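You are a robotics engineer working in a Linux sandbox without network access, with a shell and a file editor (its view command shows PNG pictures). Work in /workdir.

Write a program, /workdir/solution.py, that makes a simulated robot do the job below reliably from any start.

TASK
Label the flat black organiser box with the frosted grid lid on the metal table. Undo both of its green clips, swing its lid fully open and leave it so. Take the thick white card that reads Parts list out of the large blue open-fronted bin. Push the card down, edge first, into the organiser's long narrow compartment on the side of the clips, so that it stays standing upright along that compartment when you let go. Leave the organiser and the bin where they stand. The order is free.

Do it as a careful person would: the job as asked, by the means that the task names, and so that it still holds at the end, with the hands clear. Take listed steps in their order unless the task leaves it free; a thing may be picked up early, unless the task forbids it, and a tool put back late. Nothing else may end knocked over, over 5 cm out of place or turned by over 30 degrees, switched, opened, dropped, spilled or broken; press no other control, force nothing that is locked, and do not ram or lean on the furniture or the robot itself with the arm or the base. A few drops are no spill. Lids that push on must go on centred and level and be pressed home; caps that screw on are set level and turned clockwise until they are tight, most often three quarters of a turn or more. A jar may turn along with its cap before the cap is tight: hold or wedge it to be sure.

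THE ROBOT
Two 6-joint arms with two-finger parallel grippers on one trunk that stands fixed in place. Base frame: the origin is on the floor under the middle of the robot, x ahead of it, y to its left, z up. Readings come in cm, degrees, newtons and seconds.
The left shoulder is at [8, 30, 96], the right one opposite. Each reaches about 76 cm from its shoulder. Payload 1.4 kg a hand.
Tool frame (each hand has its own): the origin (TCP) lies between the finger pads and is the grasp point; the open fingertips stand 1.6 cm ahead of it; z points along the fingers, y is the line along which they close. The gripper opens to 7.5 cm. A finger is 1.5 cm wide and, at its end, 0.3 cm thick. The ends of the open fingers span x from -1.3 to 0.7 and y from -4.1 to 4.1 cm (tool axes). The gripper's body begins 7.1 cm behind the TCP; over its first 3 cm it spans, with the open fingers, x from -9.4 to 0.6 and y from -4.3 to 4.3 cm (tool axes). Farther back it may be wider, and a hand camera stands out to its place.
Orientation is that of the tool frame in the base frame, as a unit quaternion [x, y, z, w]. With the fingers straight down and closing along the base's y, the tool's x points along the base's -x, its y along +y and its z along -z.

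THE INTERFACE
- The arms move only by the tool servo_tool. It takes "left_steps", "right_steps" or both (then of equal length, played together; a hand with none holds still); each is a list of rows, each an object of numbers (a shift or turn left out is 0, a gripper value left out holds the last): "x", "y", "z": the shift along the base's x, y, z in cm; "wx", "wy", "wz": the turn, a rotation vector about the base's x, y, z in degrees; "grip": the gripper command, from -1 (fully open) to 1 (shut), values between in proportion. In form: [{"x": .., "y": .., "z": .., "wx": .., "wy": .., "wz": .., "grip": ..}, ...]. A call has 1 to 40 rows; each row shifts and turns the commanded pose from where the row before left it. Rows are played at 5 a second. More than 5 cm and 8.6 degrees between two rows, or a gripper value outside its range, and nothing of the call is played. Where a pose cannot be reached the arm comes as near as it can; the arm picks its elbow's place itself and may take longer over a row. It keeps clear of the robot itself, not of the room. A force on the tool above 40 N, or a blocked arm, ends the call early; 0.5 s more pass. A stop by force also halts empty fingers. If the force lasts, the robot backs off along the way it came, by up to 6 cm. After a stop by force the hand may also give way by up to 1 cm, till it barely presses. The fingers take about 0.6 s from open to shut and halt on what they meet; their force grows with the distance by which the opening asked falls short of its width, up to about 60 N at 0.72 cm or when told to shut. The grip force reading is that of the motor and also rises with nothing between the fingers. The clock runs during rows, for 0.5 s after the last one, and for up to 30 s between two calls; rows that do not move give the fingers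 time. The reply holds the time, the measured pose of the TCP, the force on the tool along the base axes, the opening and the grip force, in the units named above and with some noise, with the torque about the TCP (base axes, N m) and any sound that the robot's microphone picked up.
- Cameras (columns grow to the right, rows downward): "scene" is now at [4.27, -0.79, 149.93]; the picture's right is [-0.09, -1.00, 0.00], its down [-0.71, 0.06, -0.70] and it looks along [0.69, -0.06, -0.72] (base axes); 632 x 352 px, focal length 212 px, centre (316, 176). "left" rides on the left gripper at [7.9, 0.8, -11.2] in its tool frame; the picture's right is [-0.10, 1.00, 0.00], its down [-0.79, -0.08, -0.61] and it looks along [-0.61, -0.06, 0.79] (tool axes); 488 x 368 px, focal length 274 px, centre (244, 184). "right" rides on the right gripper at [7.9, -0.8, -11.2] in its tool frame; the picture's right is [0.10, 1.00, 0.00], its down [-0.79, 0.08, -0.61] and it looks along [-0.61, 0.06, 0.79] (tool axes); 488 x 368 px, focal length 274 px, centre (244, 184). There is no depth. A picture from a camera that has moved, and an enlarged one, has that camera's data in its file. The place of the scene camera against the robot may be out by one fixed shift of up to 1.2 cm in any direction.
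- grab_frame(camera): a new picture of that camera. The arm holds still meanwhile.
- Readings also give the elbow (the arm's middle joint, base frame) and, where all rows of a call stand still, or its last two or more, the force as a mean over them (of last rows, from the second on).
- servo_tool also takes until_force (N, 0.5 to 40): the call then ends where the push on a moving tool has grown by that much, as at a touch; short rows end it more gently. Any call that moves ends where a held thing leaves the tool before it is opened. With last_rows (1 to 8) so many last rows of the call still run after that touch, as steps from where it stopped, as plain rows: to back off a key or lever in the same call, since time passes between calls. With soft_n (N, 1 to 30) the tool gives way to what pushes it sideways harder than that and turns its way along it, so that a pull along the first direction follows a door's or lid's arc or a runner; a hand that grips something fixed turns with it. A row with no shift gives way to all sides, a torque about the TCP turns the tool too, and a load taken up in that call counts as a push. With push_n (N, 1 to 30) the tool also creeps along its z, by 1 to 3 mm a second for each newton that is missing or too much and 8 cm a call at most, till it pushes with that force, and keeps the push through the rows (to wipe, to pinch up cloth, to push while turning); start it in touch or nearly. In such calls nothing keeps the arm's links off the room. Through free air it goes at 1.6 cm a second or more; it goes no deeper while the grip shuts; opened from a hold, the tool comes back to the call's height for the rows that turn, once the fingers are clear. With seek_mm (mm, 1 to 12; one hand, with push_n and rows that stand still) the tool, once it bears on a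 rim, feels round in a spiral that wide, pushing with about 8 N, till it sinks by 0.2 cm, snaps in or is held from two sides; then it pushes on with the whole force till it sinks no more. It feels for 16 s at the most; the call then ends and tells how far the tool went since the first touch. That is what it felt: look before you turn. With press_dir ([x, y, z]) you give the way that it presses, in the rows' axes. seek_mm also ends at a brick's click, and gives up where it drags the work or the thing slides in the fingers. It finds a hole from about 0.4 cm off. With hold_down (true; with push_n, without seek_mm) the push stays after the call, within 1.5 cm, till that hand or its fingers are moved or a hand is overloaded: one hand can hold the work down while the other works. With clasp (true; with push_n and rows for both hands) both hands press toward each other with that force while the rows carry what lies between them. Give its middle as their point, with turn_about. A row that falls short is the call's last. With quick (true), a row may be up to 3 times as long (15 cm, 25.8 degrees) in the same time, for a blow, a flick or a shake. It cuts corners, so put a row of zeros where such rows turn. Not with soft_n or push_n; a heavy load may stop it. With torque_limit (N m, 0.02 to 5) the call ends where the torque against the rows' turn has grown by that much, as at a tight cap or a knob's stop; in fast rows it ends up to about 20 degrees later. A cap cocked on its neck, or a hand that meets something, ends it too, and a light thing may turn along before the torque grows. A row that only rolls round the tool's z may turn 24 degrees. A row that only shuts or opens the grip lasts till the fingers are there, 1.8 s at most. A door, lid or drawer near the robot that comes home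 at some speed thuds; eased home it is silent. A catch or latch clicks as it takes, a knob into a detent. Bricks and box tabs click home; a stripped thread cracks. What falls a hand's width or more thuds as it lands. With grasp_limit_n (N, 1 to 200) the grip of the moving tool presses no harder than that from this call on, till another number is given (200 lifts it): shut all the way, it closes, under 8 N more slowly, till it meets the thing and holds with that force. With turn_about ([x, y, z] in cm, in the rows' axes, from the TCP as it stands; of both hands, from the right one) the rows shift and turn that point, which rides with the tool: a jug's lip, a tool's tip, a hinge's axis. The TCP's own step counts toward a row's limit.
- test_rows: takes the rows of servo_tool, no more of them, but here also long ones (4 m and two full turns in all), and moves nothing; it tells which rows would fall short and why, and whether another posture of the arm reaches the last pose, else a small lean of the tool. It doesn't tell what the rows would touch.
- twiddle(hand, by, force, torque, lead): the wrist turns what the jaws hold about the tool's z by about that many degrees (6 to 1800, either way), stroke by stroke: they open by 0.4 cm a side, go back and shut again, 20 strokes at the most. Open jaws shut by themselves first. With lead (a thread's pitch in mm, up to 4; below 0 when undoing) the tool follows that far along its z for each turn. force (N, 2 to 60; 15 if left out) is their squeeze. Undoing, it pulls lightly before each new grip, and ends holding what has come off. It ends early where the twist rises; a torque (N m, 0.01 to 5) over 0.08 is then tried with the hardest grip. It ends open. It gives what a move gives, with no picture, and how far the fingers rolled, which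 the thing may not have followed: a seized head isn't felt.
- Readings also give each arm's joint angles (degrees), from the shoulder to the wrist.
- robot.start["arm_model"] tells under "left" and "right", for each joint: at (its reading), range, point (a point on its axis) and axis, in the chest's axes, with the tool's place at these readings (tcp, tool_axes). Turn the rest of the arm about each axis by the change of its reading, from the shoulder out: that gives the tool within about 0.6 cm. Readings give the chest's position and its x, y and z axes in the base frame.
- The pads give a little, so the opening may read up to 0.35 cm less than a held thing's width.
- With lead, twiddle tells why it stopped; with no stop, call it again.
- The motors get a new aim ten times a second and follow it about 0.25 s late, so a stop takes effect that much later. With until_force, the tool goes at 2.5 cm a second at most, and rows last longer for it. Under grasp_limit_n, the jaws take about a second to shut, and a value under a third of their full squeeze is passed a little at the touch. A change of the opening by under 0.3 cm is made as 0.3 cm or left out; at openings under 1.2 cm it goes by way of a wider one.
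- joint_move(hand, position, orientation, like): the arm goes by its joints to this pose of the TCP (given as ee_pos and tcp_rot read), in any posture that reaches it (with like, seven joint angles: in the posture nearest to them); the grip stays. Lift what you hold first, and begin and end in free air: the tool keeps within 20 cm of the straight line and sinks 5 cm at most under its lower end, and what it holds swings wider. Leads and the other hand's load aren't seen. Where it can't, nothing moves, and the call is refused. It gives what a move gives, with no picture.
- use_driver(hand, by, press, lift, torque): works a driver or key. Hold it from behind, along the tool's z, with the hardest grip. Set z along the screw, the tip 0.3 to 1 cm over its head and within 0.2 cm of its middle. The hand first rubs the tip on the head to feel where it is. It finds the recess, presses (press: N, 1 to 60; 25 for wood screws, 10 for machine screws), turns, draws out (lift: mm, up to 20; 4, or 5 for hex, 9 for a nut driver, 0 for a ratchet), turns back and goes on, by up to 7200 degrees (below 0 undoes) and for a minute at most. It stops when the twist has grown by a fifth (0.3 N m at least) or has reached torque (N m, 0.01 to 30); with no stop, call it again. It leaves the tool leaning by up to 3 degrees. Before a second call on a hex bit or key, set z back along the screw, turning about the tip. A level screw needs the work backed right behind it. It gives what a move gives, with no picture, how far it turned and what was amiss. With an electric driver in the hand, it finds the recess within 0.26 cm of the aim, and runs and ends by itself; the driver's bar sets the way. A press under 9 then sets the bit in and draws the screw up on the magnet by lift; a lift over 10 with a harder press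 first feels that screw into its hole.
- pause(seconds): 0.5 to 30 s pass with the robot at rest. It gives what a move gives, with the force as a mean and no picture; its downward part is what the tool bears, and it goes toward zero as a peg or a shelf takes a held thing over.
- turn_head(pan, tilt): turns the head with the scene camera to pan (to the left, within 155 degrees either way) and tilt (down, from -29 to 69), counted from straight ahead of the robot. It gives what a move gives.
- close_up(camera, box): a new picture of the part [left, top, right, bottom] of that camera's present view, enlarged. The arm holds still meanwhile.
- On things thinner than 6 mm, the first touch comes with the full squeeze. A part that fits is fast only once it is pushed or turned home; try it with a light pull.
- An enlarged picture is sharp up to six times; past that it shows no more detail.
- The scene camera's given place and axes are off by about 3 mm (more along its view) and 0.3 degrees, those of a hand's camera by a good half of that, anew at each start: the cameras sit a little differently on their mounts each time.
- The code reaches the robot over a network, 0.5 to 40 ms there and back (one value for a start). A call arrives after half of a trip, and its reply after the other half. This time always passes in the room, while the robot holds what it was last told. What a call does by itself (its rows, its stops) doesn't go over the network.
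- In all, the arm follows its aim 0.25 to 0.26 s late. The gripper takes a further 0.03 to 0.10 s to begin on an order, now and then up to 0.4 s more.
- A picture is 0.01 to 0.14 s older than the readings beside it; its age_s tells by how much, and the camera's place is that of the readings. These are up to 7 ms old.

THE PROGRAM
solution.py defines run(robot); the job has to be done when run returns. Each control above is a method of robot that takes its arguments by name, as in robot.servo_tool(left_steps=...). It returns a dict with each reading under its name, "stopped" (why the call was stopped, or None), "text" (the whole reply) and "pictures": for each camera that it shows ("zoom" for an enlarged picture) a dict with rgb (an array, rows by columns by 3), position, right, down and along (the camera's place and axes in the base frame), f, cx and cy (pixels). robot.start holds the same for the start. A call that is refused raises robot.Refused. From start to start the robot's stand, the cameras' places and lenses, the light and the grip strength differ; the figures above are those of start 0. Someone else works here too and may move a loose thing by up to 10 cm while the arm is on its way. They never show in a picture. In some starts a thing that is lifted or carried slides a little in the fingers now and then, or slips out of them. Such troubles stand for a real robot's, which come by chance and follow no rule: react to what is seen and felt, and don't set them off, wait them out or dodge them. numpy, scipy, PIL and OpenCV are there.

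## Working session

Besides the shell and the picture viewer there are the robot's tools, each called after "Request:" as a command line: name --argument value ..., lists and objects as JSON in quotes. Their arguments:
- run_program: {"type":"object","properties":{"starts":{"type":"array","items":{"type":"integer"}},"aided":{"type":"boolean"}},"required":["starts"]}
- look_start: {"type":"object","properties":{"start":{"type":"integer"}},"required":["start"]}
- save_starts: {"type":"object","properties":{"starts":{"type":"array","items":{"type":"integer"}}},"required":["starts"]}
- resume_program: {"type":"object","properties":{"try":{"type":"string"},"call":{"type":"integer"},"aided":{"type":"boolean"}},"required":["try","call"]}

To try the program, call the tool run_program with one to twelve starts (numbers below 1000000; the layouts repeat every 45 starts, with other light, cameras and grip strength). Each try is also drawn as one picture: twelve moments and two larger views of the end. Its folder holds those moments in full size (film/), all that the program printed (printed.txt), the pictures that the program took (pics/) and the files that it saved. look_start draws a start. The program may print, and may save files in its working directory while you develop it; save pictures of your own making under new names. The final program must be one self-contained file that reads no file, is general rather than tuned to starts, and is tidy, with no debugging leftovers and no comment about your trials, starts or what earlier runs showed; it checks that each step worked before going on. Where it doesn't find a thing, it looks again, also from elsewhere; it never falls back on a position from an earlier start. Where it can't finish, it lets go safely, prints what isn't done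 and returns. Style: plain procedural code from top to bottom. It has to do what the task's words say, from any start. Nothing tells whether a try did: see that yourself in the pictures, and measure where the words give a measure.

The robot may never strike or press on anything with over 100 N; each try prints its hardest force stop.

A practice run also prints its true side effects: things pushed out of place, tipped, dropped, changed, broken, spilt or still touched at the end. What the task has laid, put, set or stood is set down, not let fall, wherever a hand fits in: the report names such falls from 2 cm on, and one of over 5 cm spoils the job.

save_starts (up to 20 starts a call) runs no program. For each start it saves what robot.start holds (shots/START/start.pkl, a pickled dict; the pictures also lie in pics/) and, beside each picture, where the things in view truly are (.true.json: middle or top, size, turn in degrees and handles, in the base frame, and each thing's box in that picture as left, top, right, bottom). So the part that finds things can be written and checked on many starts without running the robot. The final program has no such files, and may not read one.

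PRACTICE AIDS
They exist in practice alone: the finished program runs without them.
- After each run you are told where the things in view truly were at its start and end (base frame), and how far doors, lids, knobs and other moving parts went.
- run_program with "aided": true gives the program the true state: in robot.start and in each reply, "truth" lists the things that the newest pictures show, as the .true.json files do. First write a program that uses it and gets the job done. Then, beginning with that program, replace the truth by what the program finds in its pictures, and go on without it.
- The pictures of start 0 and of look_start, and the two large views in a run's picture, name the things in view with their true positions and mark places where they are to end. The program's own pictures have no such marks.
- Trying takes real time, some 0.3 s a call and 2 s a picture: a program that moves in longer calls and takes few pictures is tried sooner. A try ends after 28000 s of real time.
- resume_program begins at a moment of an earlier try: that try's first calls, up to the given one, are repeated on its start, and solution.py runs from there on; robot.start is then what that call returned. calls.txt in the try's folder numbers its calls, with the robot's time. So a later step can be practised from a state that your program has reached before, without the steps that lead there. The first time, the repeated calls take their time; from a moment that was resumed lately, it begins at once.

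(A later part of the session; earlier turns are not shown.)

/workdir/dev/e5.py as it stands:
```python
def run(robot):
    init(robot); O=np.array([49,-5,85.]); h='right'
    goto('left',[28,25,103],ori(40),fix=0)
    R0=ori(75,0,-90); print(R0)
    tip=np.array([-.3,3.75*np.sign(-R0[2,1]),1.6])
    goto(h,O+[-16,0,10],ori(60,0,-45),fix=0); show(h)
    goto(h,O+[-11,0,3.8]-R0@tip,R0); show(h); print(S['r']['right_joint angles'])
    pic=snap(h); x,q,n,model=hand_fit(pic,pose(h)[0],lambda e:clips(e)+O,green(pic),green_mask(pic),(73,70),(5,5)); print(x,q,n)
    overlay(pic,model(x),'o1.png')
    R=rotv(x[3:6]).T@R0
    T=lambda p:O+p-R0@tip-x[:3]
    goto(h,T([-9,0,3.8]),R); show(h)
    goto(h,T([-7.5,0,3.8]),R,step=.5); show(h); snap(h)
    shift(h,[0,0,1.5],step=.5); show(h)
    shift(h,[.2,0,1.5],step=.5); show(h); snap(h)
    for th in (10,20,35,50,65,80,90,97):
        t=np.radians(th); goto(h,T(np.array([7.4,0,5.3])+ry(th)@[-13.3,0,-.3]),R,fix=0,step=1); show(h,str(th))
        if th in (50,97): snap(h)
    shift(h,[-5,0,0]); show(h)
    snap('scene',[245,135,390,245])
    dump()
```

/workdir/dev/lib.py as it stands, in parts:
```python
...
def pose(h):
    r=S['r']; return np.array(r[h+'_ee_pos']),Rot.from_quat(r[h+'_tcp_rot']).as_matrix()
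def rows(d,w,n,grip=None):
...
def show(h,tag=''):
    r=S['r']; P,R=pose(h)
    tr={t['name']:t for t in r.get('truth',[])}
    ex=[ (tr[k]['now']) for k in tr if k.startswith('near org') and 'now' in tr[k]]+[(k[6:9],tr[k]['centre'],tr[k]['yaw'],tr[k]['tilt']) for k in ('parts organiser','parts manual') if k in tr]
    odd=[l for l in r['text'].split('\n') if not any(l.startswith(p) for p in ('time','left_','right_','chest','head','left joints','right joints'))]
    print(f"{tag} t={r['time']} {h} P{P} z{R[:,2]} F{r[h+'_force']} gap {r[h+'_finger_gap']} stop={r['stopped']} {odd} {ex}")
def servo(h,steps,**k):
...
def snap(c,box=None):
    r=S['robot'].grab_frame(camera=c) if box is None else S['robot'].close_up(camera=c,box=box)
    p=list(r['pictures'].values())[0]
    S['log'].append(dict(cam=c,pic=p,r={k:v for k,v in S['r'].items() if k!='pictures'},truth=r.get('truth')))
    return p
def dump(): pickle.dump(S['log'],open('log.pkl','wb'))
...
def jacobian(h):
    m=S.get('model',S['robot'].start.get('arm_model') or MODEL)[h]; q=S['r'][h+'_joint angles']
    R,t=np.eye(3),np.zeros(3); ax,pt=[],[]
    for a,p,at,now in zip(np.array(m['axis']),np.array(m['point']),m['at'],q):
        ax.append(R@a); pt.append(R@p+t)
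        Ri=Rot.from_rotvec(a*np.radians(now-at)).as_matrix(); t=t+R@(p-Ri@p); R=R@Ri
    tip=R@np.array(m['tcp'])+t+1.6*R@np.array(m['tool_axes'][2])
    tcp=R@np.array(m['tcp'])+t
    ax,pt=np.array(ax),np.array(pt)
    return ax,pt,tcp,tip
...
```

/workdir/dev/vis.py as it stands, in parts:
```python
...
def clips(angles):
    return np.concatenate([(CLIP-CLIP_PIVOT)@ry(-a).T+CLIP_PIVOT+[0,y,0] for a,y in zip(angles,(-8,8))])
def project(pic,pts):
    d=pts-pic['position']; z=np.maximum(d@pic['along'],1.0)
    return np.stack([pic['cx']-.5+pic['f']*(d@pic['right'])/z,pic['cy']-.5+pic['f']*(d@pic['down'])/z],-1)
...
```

```bash
cd /workdir; cat > dev/sol.py <<'E'
"""Undo the organiser's clips, swing its lid open and stand the "Parts list" card in it.

Lengths are in cm, angles in degrees. The organiser's own frame has its origin on the
table under its middle, x from the clips toward the hinge and z up.
"""
import itertools

import cv2
import numpy as np
from scipy.ndimage import gaussian_filter1d, map_coordinates
from scipy.spatial.transform import Rotation


# ---------------------------------------------------------------- geometry

def turned(x=0, y=0, z=0):
    return Rotation.from_rotvec([x, y, z], degrees=True).as_matrix()


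def turn_between(start, end):
    return Rotation.from_matrix(end @ start.T).as_rotvec(degrees=True)


def pointing(pitch, yaw=0, roll=0):
    """Tool axes with the fingers swung forward from straight down by pitch."""
    return turned(z=yaw) @ turned(y=-pitch) @ np.diag([-1.0, 1, -1]) @ turned(z=roll)


def cuboid(x, y, z):
    return np.array(list(itertools.product(x, y, z)), float)


def on(thing, points):
    """Points of a thing's own frame in the base frame."""
    return np.asarray(points, float) @ thing["axes"].T + thing["origin"]


def upright(x, y, z, yaw):
    return {"origin": np.array([x, y, z]), "axes": turned(z=yaw), "yaw": yaw}


EDGES = [(a, a | bit) for a in range(8) for bit in (1, 2, 4) if not a & bit]
CLIP_Y = (-8, 8)
CLIP_PIVOT = np.array([-7.6, 0, 2.2])
CLIP = np.array([cuboid((-8.9, -8.55), (-2, 2), (1.85, 2.67)),
                 cuboid((-8.9, -8.55), (-2, 2), (4.8, 5.95)),
                 cuboid((-8.9, -7.7), (-2, 2), (5.93, 6.28)),
                 cuboid((-8.9, -8.55), (-2, -1.28), (2.6, 4.9)),
                 cuboid((-8.9, -8.55), (1.28, 2), (2.6, 4.9)),
                 cuboid((-8.6, -7.65), (-2, -1.28), (1.85, 2.6)),
                 cuboid((-8.6, -7.65), (1.28, 2), (1.85, 2.6))])
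LID_PIVOT = np.array([7.4, 0, 5.3])
COMPARTMENT_X = -3.7
FLOOR_Z = 0.4
CARD_HEIGHT = 16.5
CARD = cuboid((-0.6, 0.6), (-7.5, 7.5), (0, CARD_HEIGHT))[None]


def clip_solids(box, angles):
    return on(box, np.concatenate([(CLIP - CLIP_PIVOT) @ turned(y=-angle).T + CLIP_PIVOT + [0, y, 0]
                                   for angle, y in zip(angles, CLIP_Y)]))


def on_lid(angle, points):
    """Points given from the hinge of the shut lid, in the organiser's frame."""
    return np.asarray(points, float) @ turned(y=angle).T + LID_PIVOT


# ---------------------------------------------------------------- arms

SIDE = {"left": 1, "right": -1}
JOINT_STIFFNESS = np.array([80, 80, 80, 80, 10, 10, 10.0])
readings = {}


def tool(hand):
    return (np.array(readings[hand + "_ee_pos"]),
            Rotation.from_quat(readings[hand + "_tcp_rot"]).as_matrix())


def play(robot, hand, rows, **options):
    readings.update(robot.servo_tool(**{hand + "_steps": rows}, **options))
    if readings["stopped"]:
        raise RuntimeError(f"the {hand} hand was stopped: {readings['stopped']}")


def shift(robot, hand, by, turn=(0, 0, 0), step=3.0):
    count = int(max(np.linalg.norm(by) / step, np.linalg.norm(turn) / 7)) + 1
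    row = dict(zip(("x", "y", "z", "wx", "wy", "wz"), (np.r_[by, turn] / count).tolist()))
    for first in range(0, count, 40):
        play(robot, hand, [row] * min(40, count - first))


def move(robot, hand, position, axes, passes=1, step=3.0):
    """Go to a pose; further passes take out what the soft joints leave of the error."""
    for _ in range(passes):
        now, now_axes = tool(hand)
        shift(robot, hand, position - now, turn_between(now_axes, axes), step)


def grip(robot, hand, gap, force=200):
    play(robot, hand, [{"grip": 1 - gap / 3.75}], grasp_limit_n=force)


def give_for(robot, hand, force):
    """Shift and turn of the command that makes the soft arm push with this force at its tips."""
    model = robot.start["arm_model"][hand]
    turn, offset, axes, points = np.eye(3), np.zeros(3), [], []
    for axis, point, rest, angle in zip(np.array(model["axis"]), np.array(model["point"]),
                                        model["at"], readings[hand + "_joint angles"]):
        axes.append(turn @ axis)
        points.append(turn @ point + offset)
        joint = turned(*axis * (angle - rest))
        offset, turn = offset + turn @ (point - joint @ point), turn @ joint
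    tcp = turn @ model["tcp"] + offset
    tips = tcp + 1.6 * turn @ model["tool_axes"][2]
    bend = np.cross(axes, tips - points) @ force / 100 / JOINT_STIFFNESS
    return bend @ np.cross(axes, tcp - points), np.degrees(bend @ axes)


def pitch_to_reach(hand, position, least):
    """The farther from its shoulder a hand works, the flatter it has to point."""
    distance = np.hypot(position[0] - 8, position[1] - 30 * SIDE[hand])
    return float(np.clip(2.4 * (distance - 39), least, 65))


def park(robot, hand):
    home = np.array([27, 38 * SIDE[hand], 104.0])
    position, axes = tool(hand)
    if np.linalg.norm(position - home) < 3:
        return
    if position[0] > 33 and abs(position[1]) < 28:
        move(robot, hand, np.array([31, position[1], max(position[2], 102)]), axes)
    move(robot, hand, home, pointing(45))


# ---------------------------------------------------------------- pictures

def picture(robot, camera):
    return robot.grab_frame(camera=camera)["pictures"][camera]


def close_up(robot, whole, points):
    """An enlarged scene picture that holds these points."""
    pixels = project(whole, points).reshape(-1, 2)
    size = np.array(whole["rgb"].shape[1::-1])
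    half = size * np.clip((np.ptp(pixels, axis=0) / size).max(), 1 / 6, 1) / 2
    middle = np.clip((pixels.min(0) + pixels.max(0)) / 2, half, size - half)
    box = np.r_[middle - half, middle + half].round().astype(int).tolist()
    return robot.close_up(camera="scene", box=box)["pictures"]["zoom"]


def project(pic, points):
    seen = (points - pic["position"]) @ np.array([pic["right"], pic["down"], pic["along"]]).T
    return pic["f"] * seen[..., :2] / np.maximum(seen[..., 2:], 1) + [pic["cx"] - 0.5, pic["cy"] - 0.5]


def ray(pic, pixel):
    across = (np.asarray(pixel) + 0.5 - [pic["cx"], pic["cy"]]) / pic["f"]
    return across @ np.array([pic["right"], pic["down"]]) + pic["along"]


def sample(image, pixels, order=1):
    return map_coordinates(image, [pixels[..., 1], pixels[..., 0]], order=order, mode="nearest")


def draw(pic, solids):
    mask = np.zeros(pic["rgb"].shape[:2], np.uint8)
    for corners in project(pic, solids):
        cv2.fillConvexPoly(mask, cv2.convexHull(np.round(corners * 16).astype(np.int32)), 1, shift=4)
    return mask


def colours(pic, blur=0.8):
    return cv2.split(cv2.GaussianBlur(pic["rgb"].astype(np.float32), (0, 0), blur))


def greenness(pic):
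    red, green, blue = colours(pic, 0.1)
    return np.maximum(np.minimum(green - red, 4 * (green - blue) + 20), 0)


def green_mask(pic):
    red, green, blue = colours(pic)
    return ((green > 1.6 * red + 15) & (green > 1.05 * blue)).astype(np.uint8)


def blue_mask(pic):
    red, green, blue = colours(pic)
    return (blue > 1.7 * np.maximum(red, green) + 6).astype(np.uint8)


def whiteness(pic):
    return pic["rgb"].min(2).astype(np.float32)


def outline(pic, solids):
    """Points on the solids' silhouette: as blends of their corners, in pixels, and their normals."""
    corners = project(pic, solids).reshape(-1, 2)
    blends, normals = [np.zeros((0, len(corners)))], [np.zeros((0, 2))]
    for first, (a, b) in itertools.product(range(0, len(corners), 8), EDGES):
        along = corners[first + b] - corners[first + a]
        count = int(min(np.linalg.norm(along), 400) / 4)
        if count:
            blend = np.zeros((count, len(corners)))
            blend[:, first + a] = (np.arange(count) + 0.5) / count
            blend[:, first + b] = 1 - blend[:, first + a]
            blends.append(blend)
            normals.append(np.tile([along[1], -along[0]] / np.linalg.norm(along), (count, 1)))
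    blends, normals, mask = np.vstack(blends), np.vstack(normals), draw(pic, solids)
    pixels = project(pic, blends @ solids.reshape(-1, 3))
    outward = sample(mask, pixels - 1.6 * normals, 0).astype(int) - sample(mask, pixels + 1.6 * normals, 0)
    keep = (outward != 0) & (pixels > 3).all(1) & (pixels < np.array(mask.shape[::-1]) - 4).all(1)
    return blends[keep], pixels[keep], (normals * outward[:, None])[keep]


def fit(pic, image, model, guess, spread, start=None, reaches=(20, 14, 10, 7, 5, 3, 3)):
    """Tune a model's figures till its silhouette lies where the image falls off.

    Gives the figures and the share of the silhouette that found its edge.
    """
    figures = np.array(guess if start is None else start, float)
    prior = 1 / np.square(spread)
    for reach in reaches:
        blends, pixels, normals = outline(pic, model(figures))
        if len(pixels) < 20:
            return figures, 0.0
        offsets = np.arange(-reach, reach + 0.1, 0.25)
        profiles = sample(image, pixels[:, None] + offsets[:, None] * normals[:, None])
        fall = -4 * gaussian_filter1d(profiles, 3, axis=1, order=1, mode="nearest")
        edges = pixels + offsets[np.argmax(fall * np.exp(-0.5 * (offsets / reach) ** 2), 1), None] * normals
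        found = fall.max(1) > 4

        def misfit(values):
            return ((project(pic, blends @ model(values).reshape(-1, 3)) - edges) * normals).sum(1)[found]

        for _ in range(3):
            errors = misfit(figures)
            slopes = np.array([misfit(figures + nudge) - errors for nudge in 0.01 * np.eye(len(figures))]) / 0.01
            weighted = slopes * 0.25 / (1 + (4 * errors / reach) ** 2)
            figures -= np.linalg.solve(weighted @ slopes.T + np.diag(prior),
                                       weighted @ errors + prior * (figures - guess))
    return figures, (abs(misfit(figures)) < 1.2).sum() / len(pixels)


def best_shift(pic, image, solids, reach):
    """The shift across the view that lays the solids on the most of the image, and that amount."""
    shape = cv2.GaussianBlur(draw(pic, solids).astype(np.float32), (0, 0), 2)
    padded = np.pad(image.astype(np.float32), reach)
    _, amount, _, place = cv2.minMaxLoc(cv2.matchTemplate(padded, shape, cv2.TM_CCORR))
    distance = (solids.mean((0, 1)) - pic["position"]) @ pic["along"]
    across = (np.array(place) - reach) * distance / pic["f"]
    return across @ np.array([pic["right"], pic["down"]]), amount


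def overlap(pic, mask, solids):
    """How well the solids cover the mask round about them, from 0 to 1."""
    shape = draw(pic, solids)
    near = cv2.dilate(shape, np.ones((31, 31), np.uint8))
    return (shape & mask).sum() / max((shape | mask & near).sum(), 1)


# ---------------------------------------------------------------- finding things

def clip_pairs(pic):
    """Poses of the organiser that pairs of green spots with a black wall between them suggest."""
    count, _, stats, centres = cv2.connectedComponentsWithStats(cv2.dilate(green_mask(pic), np.ones((3, 3))))
    spots = [centres[i] for i in range(1, count) if 25 < stats[i, cv2.CC_STAT_AREA] < 900]
    poses = []
    for pair in itertools.permutations(spots, 2):
        right, left = [-way / way[2] for way in (ray(pic, spot) for spot in pair)]
        apart = left - right
        yaw = np.degrees(np.arctan2(-apart[0], apart[1]))
        middle = pic["position"] + (left + right) / 2 * np.ptp(CLIP_Y) / np.linalg.norm(apart)
        if abs(yaw) < 60 and 25 < middle[0] < 75 and abs(middle[1]) < 50 and 65 < middle[2] < 110:
            pose = np.r_[middle - turned(z=yaw) @ [-9, 0, 3.5], yaw]
            wall = on(upright(*pose), np.linspace([-7.4, -5, 3], [-7.4, 5, 3], 11))
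            poses.append((np.median(sample(pic["rgb"].max(2), project(pic, wall))), pose))
    return [pose for _, pose in sorted(poses, key=lambda entry: entry[0])[:2]]


def fit_organiser(pic, pose):
    def model(figures):
        return clip_solids(upright(*figures[:4]), figures[4:])

    mask, image, results = green_mask(pic), greenness(pic), []
    for angles in itertools.product((0, 70), repeat=2):
        guess = np.r_[pose, angles]
        guess[:3] += best_shift(pic, mask, model(guess), 50)[0]
        figures, _ = fit(pic, image, model, guess, [3, 3, 3, 10, 10, 10])
        results.append((overlap(pic, mask, model(figures)), figures))
    score, figures = max(results, key=lambda result: result[0])
    return {**upright(*figures[:4]), "clips": figures[4:], "view": pic} if score > 0.6 else None


def find_organiser(robot):
    """Take both hands out of the view and find the organiser by its clips."""
    for hand in SIDE:
        park(robot, hand)
    for pan, tilt in ((0, 50), (-25, 55), (25, 55), (0, 35)):
        if np.abs(np.subtract(readings["head pan, tilt"], (pan, tilt))).max() > 2:
            readings.update(robot.turn_head(pan=pan, tilt=tilt))
        whole = picture(robot, "scene")
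        for pose in clip_pairs(whole):
            surroundings = on(upright(*pose), cuboid((-13, 12), (-14, 14), (0, 21)))
            box = fit_organiser(close_up(robot, whole, surroundings), pose)
            if box:
                return {**box, "whole": whole}
    raise RuntimeError("the organiser was not found")


def sight(robot, hand, solids, image_of, mask_of):
    """Compare solids that the scene camera placed with the hand camera's view of them.

    Gives the shift and turn by which the hand truly lies off its readings.
    """
    pic, tcp = picture(robot, hand), tool(hand)[0]

    def model(error):
        return (solids - tcp - error[:3]) @ turned(*error[3:]) + tcp

    start = np.r_[-best_shift(pic, mask_of(pic), solids, 70)[0], 0, 0, 0]
    error, share = fit(pic, image_of(pic), model, np.zeros(6), [1.5, 1.5, 1.5, 4, 4, 4], start)
    print("sight", hand, error, share)
    if share < 0.5 or np.linalg.norm(error[:3]) > 3 or np.linalg.norm(error[3:]) > 10:
        raise RuntimeError(f"the {hand} hand does not see its work where it was")
    return error[:3], turned(*error[3:])


def sight_clips(robot, hand, box):
    return sight(robot, hand, clip_solids(box, box["clips"]), greenness, green_mask)


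# ---------------------------------------------------------------- the clips

def swing_clip(robot, hand, box, pivot):
    """Pull the gripped clip round its pivot, harder where its catch holds it."""
    start, start_axes = tool(hand)
    arm = np.array([-1.0, 0, 3.8])
    held = start_axes.T @ (pivot + box["axes"] @ arm - start)
    aim, aim_axes, force, last = start, start_axes, 1.5, 0
    for _ in range(24):
        position, axes = tool(hand)
        now = box["axes"].T @ (position + axes @ held - pivot)
        angle = np.degrees(np.arctan2(-now[0], now[2]) - np.arctan2(-arm[0], arm[2]))
        print(f"{angle:.0f}/{force}", end=" ")
        if angle > 74 or (angle > 62 and force > 4):
            break
        force, last = (min(force + 1, 8) if angle - last < 4 else 2), angle
        goal = min(angle + 8, 78)
        tangent = box["axes"] @ turned(y=-angle) @ [-arm[2], 0, arm[0]] / np.linalg.norm(arm)
        give, give_turn = give_for(robot, hand, force * tangent)
        axes = turned(*box["axes"][:, 1] * -0.3 * goal) @ start_axes
        position = pivot + box["axes"] @ turned(y=-goal) @ arm - axes @ held + give
        axes = turned(*give_turn) @ axes
        shift(robot, hand, position - aim, turn_between(aim_axes, axes), step=0.6)
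        aim, aim_axes = position, axes
    position, axes = tool(hand)
    shift(robot, hand, position - aim, turn_between(aim_axes, axes))


def undo_clip(robot, box, y):
    """One hand holds the light box down by its lid while the other takes the clip by its sides."""
    side = np.sign(y)
    hand, holder = ("left", "right") if side > 0 else ("right", "left")
    rest = on(box, [-3, -3.5 * side, 5.9])
    holding = pointing(pitch_to_reach(holder, rest, 22), box["yaw"] + 35 * side)
    rest = rest - holding @ [0.3, 0, 1.6]
    top = on(box, [-8.25, y, 5.85])
    working = pointing(pitch_to_reach(hand, top, 35), box["yaw"])
    top = top - 1.6 * working[:, 2]

    grip(robot, holder, 0)
    move(robot, holder, on(box, [-16, -8 * side, 16]), holding)
    move(robot, holder, rest + [0, 0, 4], holding)
    grip(robot, hand, 7.5)
    move(robot, hand, on(box, [-18, 1.5 * y, 14]), working)
    move(robot, hand, on(box, [-12.5, y, 9]), working, passes=2)
    off, _ = sight_clips(robot, hand, box)

    move(robot, holder, rest - off + [0, 0, 1], holding, passes=2, step=1.5)
    shift(robot, holder, [0, 0, -1.3], step=0.5)
    press, press_turn = give_for(robot, holder, [0, 0, -12])
    shift(robot, holder, press, press_turn, step=0.5)
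    try:
        off, tilt = sight_clips(robot, hand, box)
        grip(robot, hand, 5.6)
        move(robot, hand, top - off - 1.5 * working[:, 2], tilt.T @ working, passes=2)
        move(robot, hand, top - off, tilt.T @ working, passes=2, step=0.5)
        grip(robot, hand, 0, force=12)
        if not 3.4 < readings[hand + "_finger_gap"] < 4.5:
            raise RuntimeError("the fingers missed the clip")
        swing_clip(robot, hand, box, on(box, CLIP_PIVOT + [0, y, 0]) - off)
    finally:
        grip(robot, hand, 5.6)
        shift(robot, hand, box["axes"] @ [-3, 0, 5])
        shift(robot, holder, -press, -press_turn, step=1)
        shift(robot, holder, [0, 0, 5])


# ---------------------------------------------------------------- the lid

def swing_lid(robot, box, angle):
    """Lift the lid's lip on the lower of two open fingers and carry it round to its stop."""
    axes = pointing(75, box["yaw"], -90)
    finger = axes @ [-0.3, 3.75, 1.6]
    grip(robot, "right", 7.5)
    move(robot, "right", on(box, [-18, -2, 12]), pointing(60, box["yaw"], -60))
    move(robot, "right", on(box, [-12, -2, 3.8]) - finger, axes, passes=2)
    off, tilt = sight_clips(robot, "right", box)

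    def finger_to(point, passes=1, step=1.0):
        move(robot, "right", on(box, point) - finger - off, tilt.T @ axes, passes, step)

    if angle < 15:
        finger_to([-9, -2, 3.8], passes=2)
        finger_to([-7.3, -2, 3.6], passes=2, step=0.5)
        shift(robot, "right", box["axes"] @ [0.3, 0, 3.6], step=0.5)
    else:
        finger_to(on_lid(max(angle - 20, 7), [-19, -2, -0.3]))
    for goal in np.linspace(max(angle - 20, 10), 110, 9):
        finger_to(on_lid(goal, [-13.3, -2, -0.3]))
    shift(robot, "right", box["axes"] @ [-3, 0, 0.5], step=0.5)
    shift(robot, "right", box["axes"] @ [-10, 0, 0])
E
cat > dev/dbg.py <<'E'


import pickle
np.set_printoptions(precision=2,suppress=True,linewidth=170)
LOG=[]; TRUTH={}
class Spy:
    def __init__(s,r): s.r=r; s.start=dict(r.start); s.Refused=r.Refused; s.note(r.start,'start')
    def note(s,rep,name):
        for t in rep.get('truth') or []:
            old=TRUTH.get(t['name'])
            if old and t['name'] in('parts organiser','stacking bin','parts manual') and np.linalg.norm(np.subtract(old['centre'],t['centre']))>1.0 and not(t['name']=='parts manual' and 0.7<readings.get('left_finger_gap',9)<1.6):
                print('JUMP',t['name'],old['centre'],'->',t['centre'],t['yaw'],t['tilt'],'t',rep.get('time'),'L',rep.get('left_ee_pos'),'R',rep.get('right_ee_pos'))
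            TRUTH[t['name']]=t
        for c,p in (rep.get('pictures') or {}).items():
            import inspect
            LOG.append(dict(cam=c,pic=p,r={k:v for k,v in readings.items() if k not in('pictures','truth','text')},truth=dict(TRUTH),by=[f.function for f in inspect.stack()[2:7]]))
        if name=='servo_tool':
            odd=[l for l in rep['text'].split('\n') if not l.startswith(('time','left_','right_','chest','head','left joints','right joints'))]
            if odd: print('NOTE t',rep['time'],' '.join(odd)[:200])
    def __getattr__(s,n):
        f=getattr(s.r,n)
        def g(**k):
            rep=f(**k); s.note(rep,n); return rep
        return g
def truth():
    T=TRUTH
    if not T: return ''
    g=lambda n,*k:[T[n].get(x) for x in k] if n in T else None
    return f"TRUE t{readings.get('time')} clips{g('near organiser front clip','now')}{g('near organiser rear clip','now')} lid{g('near organiser lid','now')} org{g('parts organiser','centre','yaw','tilt')} card{g('parts manual','centre','yaw','tilt','foot_top_z')}"
_run=run
def run(robot):
    try: _run(Spy(robot))
    finally:
        print(truth()); pickle.dump(LOG,open('log.pkl','wb'))
E
cat > dev/t2.py <<'E'
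import pickle,json,sys
exec(open('/workdir/dev/sol.py').read())
np.set_printoptions(precision=1,suppress=True,linewidth=170)
for s in range(45):
    D=pickle.load(open(f'/workdir/shots/{s}/start.pkl','rb')); T=json.load(open(f'/workdir/shots/{s}/pics/000_scene.true.json'))
    T=T if isinstance(T,list) else T['things']
    o=[t for t in T if t['name']=='parts organiser']
    ps=clip_pairs(D['pictures']['scene'])
    print(s,[p-np.r_[o[0]['centre'],0]+[0,0,2.5,0] for p in ps] if o else ps,end=' | ')
print([k for k in D])
E
python3 dev/t2.py
```

```text
0 [array([0.5, 0.4, 1.9, 0.5])] | 1 [array([ 0.4, -0.5,  0.6,  0.5])] | 2 [array([ 0.8, -0.2,  1. ,  0.2])] | 3 [array([0.1, 0.6, 1.3, 0.6])] | 4 [array([ 0.9, -0.7,  1. ,  0.5])] | 5 [array([-0.6,  0.6,  0.9,  1.3])] | 6 [array([1.4, 0.4, 0.5, 0.2])] | 7 [array([ 0. , -0.2,  1.7,  0.3])] | 8 [array([ 0.6, -0.3,  1.2,  0.4])] | 9 [array([-0.2, -0.5,  1.3,  0.3])] | 10 [array([ 0.4, -0.1,  0.5,  1. ])] | 11 [array([0.3, 0.3, 0.5, 0.2])] | 12 [array([ 0.7, -0.9,  0.6,  0.4])] | 13 [array([0.3, 0.6, 1. , 0.4])] | 14 [array([ 0.5, -0.4,  1.6,  0.6])] | 15 [array([-0.2,  0.5,  0.7,  0.5])] | 16 [array([ 0.8, -0.3,  0.3,  0. ])] | 17 [array([0.9, 0.1, 0.9, 0.3])] | 18 [array([ 0.6,  0. ,  1.2, -0. ])] | 19 [array([ 1.3, -0.3,  1.3,  1. ])] | 20 [array([0.4, 0.3, 1.2, 1.2])] | 21 [array([0.7, 0.4, 1.2, 0.2])] | 22 [array([0.7, 0.4, 1.3, 0.5])] | 23 [array([0.5, 0.2, 1.2, 0.7])] | 24 [array([ 1.1, -0.3,  1.2,  0.5])] | 25 [array([0.8, 0.5, 1.2, 0.6])] | 26 [array([ 1.1, -0.6,  1.2,  0.5])] | 27 [array([0.7, 0.2, 1.7, 0.8])] | 28 [array([-0.1, -0.2,  0.5,  0.1])] | 29 [array([0.4, 0.2, 1.3, 0.7])] | 30 [array([0.6, 0.2, 0.6, 0.2])] | 31 [array([-0.6,  0.2,  1.3,  0.2])] | 32 [array([ 0.8, -0.2,  0.9,  0.1])] | 33 [array([ 1.7,  0.2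,  0.9, -0.3])] | 34 [array([0.7, 0.3, 1.6, 0.9])] | 35 [array([0.6, 0.6, 1.9, 0.6])] | 36 [array([ 1.5, -0.5,  0.9,  0.3])] | 37 [array([0.9, 0.1, 0.4, 1.1])] | 38 [array([ 0.4, -0.3,  1.1,  0.9])] | 39 [array([0.6, 0.9, 1. , 1.2])] | 40 [array([ 0.3, -0.3,  1.7,  0.4])] | 41 [array([ 1.6,  0.5, -0.4,  0.4])] | 42 [array([ 0.6, -0.2,  0.9,  0.6])] | 43 [array([ 0.5, -0.1,  0.9,  0.4])] | 44 [array([0.3, 0.1, 1.1, 0.3])] | ['stopped', 'text', 'time', 'left_ee_pos', 'left_tcp_rot', 'left_force', 'left_ft_torque', 'left_finger_gap', 'left_finger_force', 'left_joint angles', 'left_elbow', 'right_ee_pos', 'right_tcp_rot', 'right_force', 'right_ft_torque', 'right_finger_gap', 'right_finger_force', 'right_joint angles', 'right_elbow', 'chest position', 'chest axes', 'head pan, tilt', 'pictures', 'arm_model']
```

```bash
cd /workdir; cat > dev/p1.py <<'E'


def run(robot):
    readings.update(robot.start)
    for attempt in range(5):
        box = find_organiser(robot); print('box',box['origin'],round(box['yaw'],1),box['clips']); print(truth())
        shut=[y for y,a in zip(CLIP_Y,box['clips']) if a<45]
        if not shut: break
        try: undo_clip(robot,box,shut[0])
        except RuntimeError as e: print(e)
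    swing_lid(robot,box,0)
    box = find_organiser(robot); print('box',box['origin'],round(box['yaw'],1),box['clips']); print(truth())
    t=TRUTH['parts manual']; card=upright(*t['centre'][:2],85.4,t['yaw'])
    close_up(robot,box['whole'],on(card,cuboid((-6,6),(-10,10),(0,19))))
    h='left'; grip(robot,h,7.5); yaw=t['yaw']+90
    move(robot,h,on(card,[0,-13,22]),pointing(40,yaw),2); picture(robot,h); print(truth())
    t=TRUTH['parts manual']; card=upright(*t['centre'][:2],85.4,t['yaw']); yaw=t['yaw']+90
    R=pointing(80,yaw)
    move(robot,h,on(card,[0,-11.5,15]),R,2); picture(robot,h)
    move(robot,h,on(card,[0,-4.3,14]),R,2,1.5); grip(robot,h,0); print(readings['left_finger_gap'],truth())
    shift(robot,h,[0,0,6],step=2); print(truth()); shift(robot,h,[0,0,10],step=2); print(truth())
    O=np.array(TRUTH['parts organiser']['centre'])-[0,0,2.5]; R=pointing(80,-90)
    move(robot,h,O+[-5,9,29],R); print(truth())
    look=lambda:close_up(robot,box['whole'],O+cuboid((-8,0),(-12,12),(0,25)))
    move(robot,h,O+[-3.7,3,21],R,2); look(); print(truth())
    move(robot,h,O+[-3.7,3,16.5],R,2); look(); print(truth())
    for i in range(4):
        shift(robot,h,[0,0,-1],step=.5); print(tool(h)[0]-O,truth()[-60:])
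    look()
    grip(robot,h,2.2); print(truth()[-60:]); grip(robot,h,4); grip(robot,h,7.5); print(truth()[-60:]); look(); picture(robot,h)
    shift(robot,h,[0,0,7]); box=find_organiser(robot)
E
cat dev/sol.py dev/p1.py dev/dbg.py > solution.py
```

```text
(no output)
```

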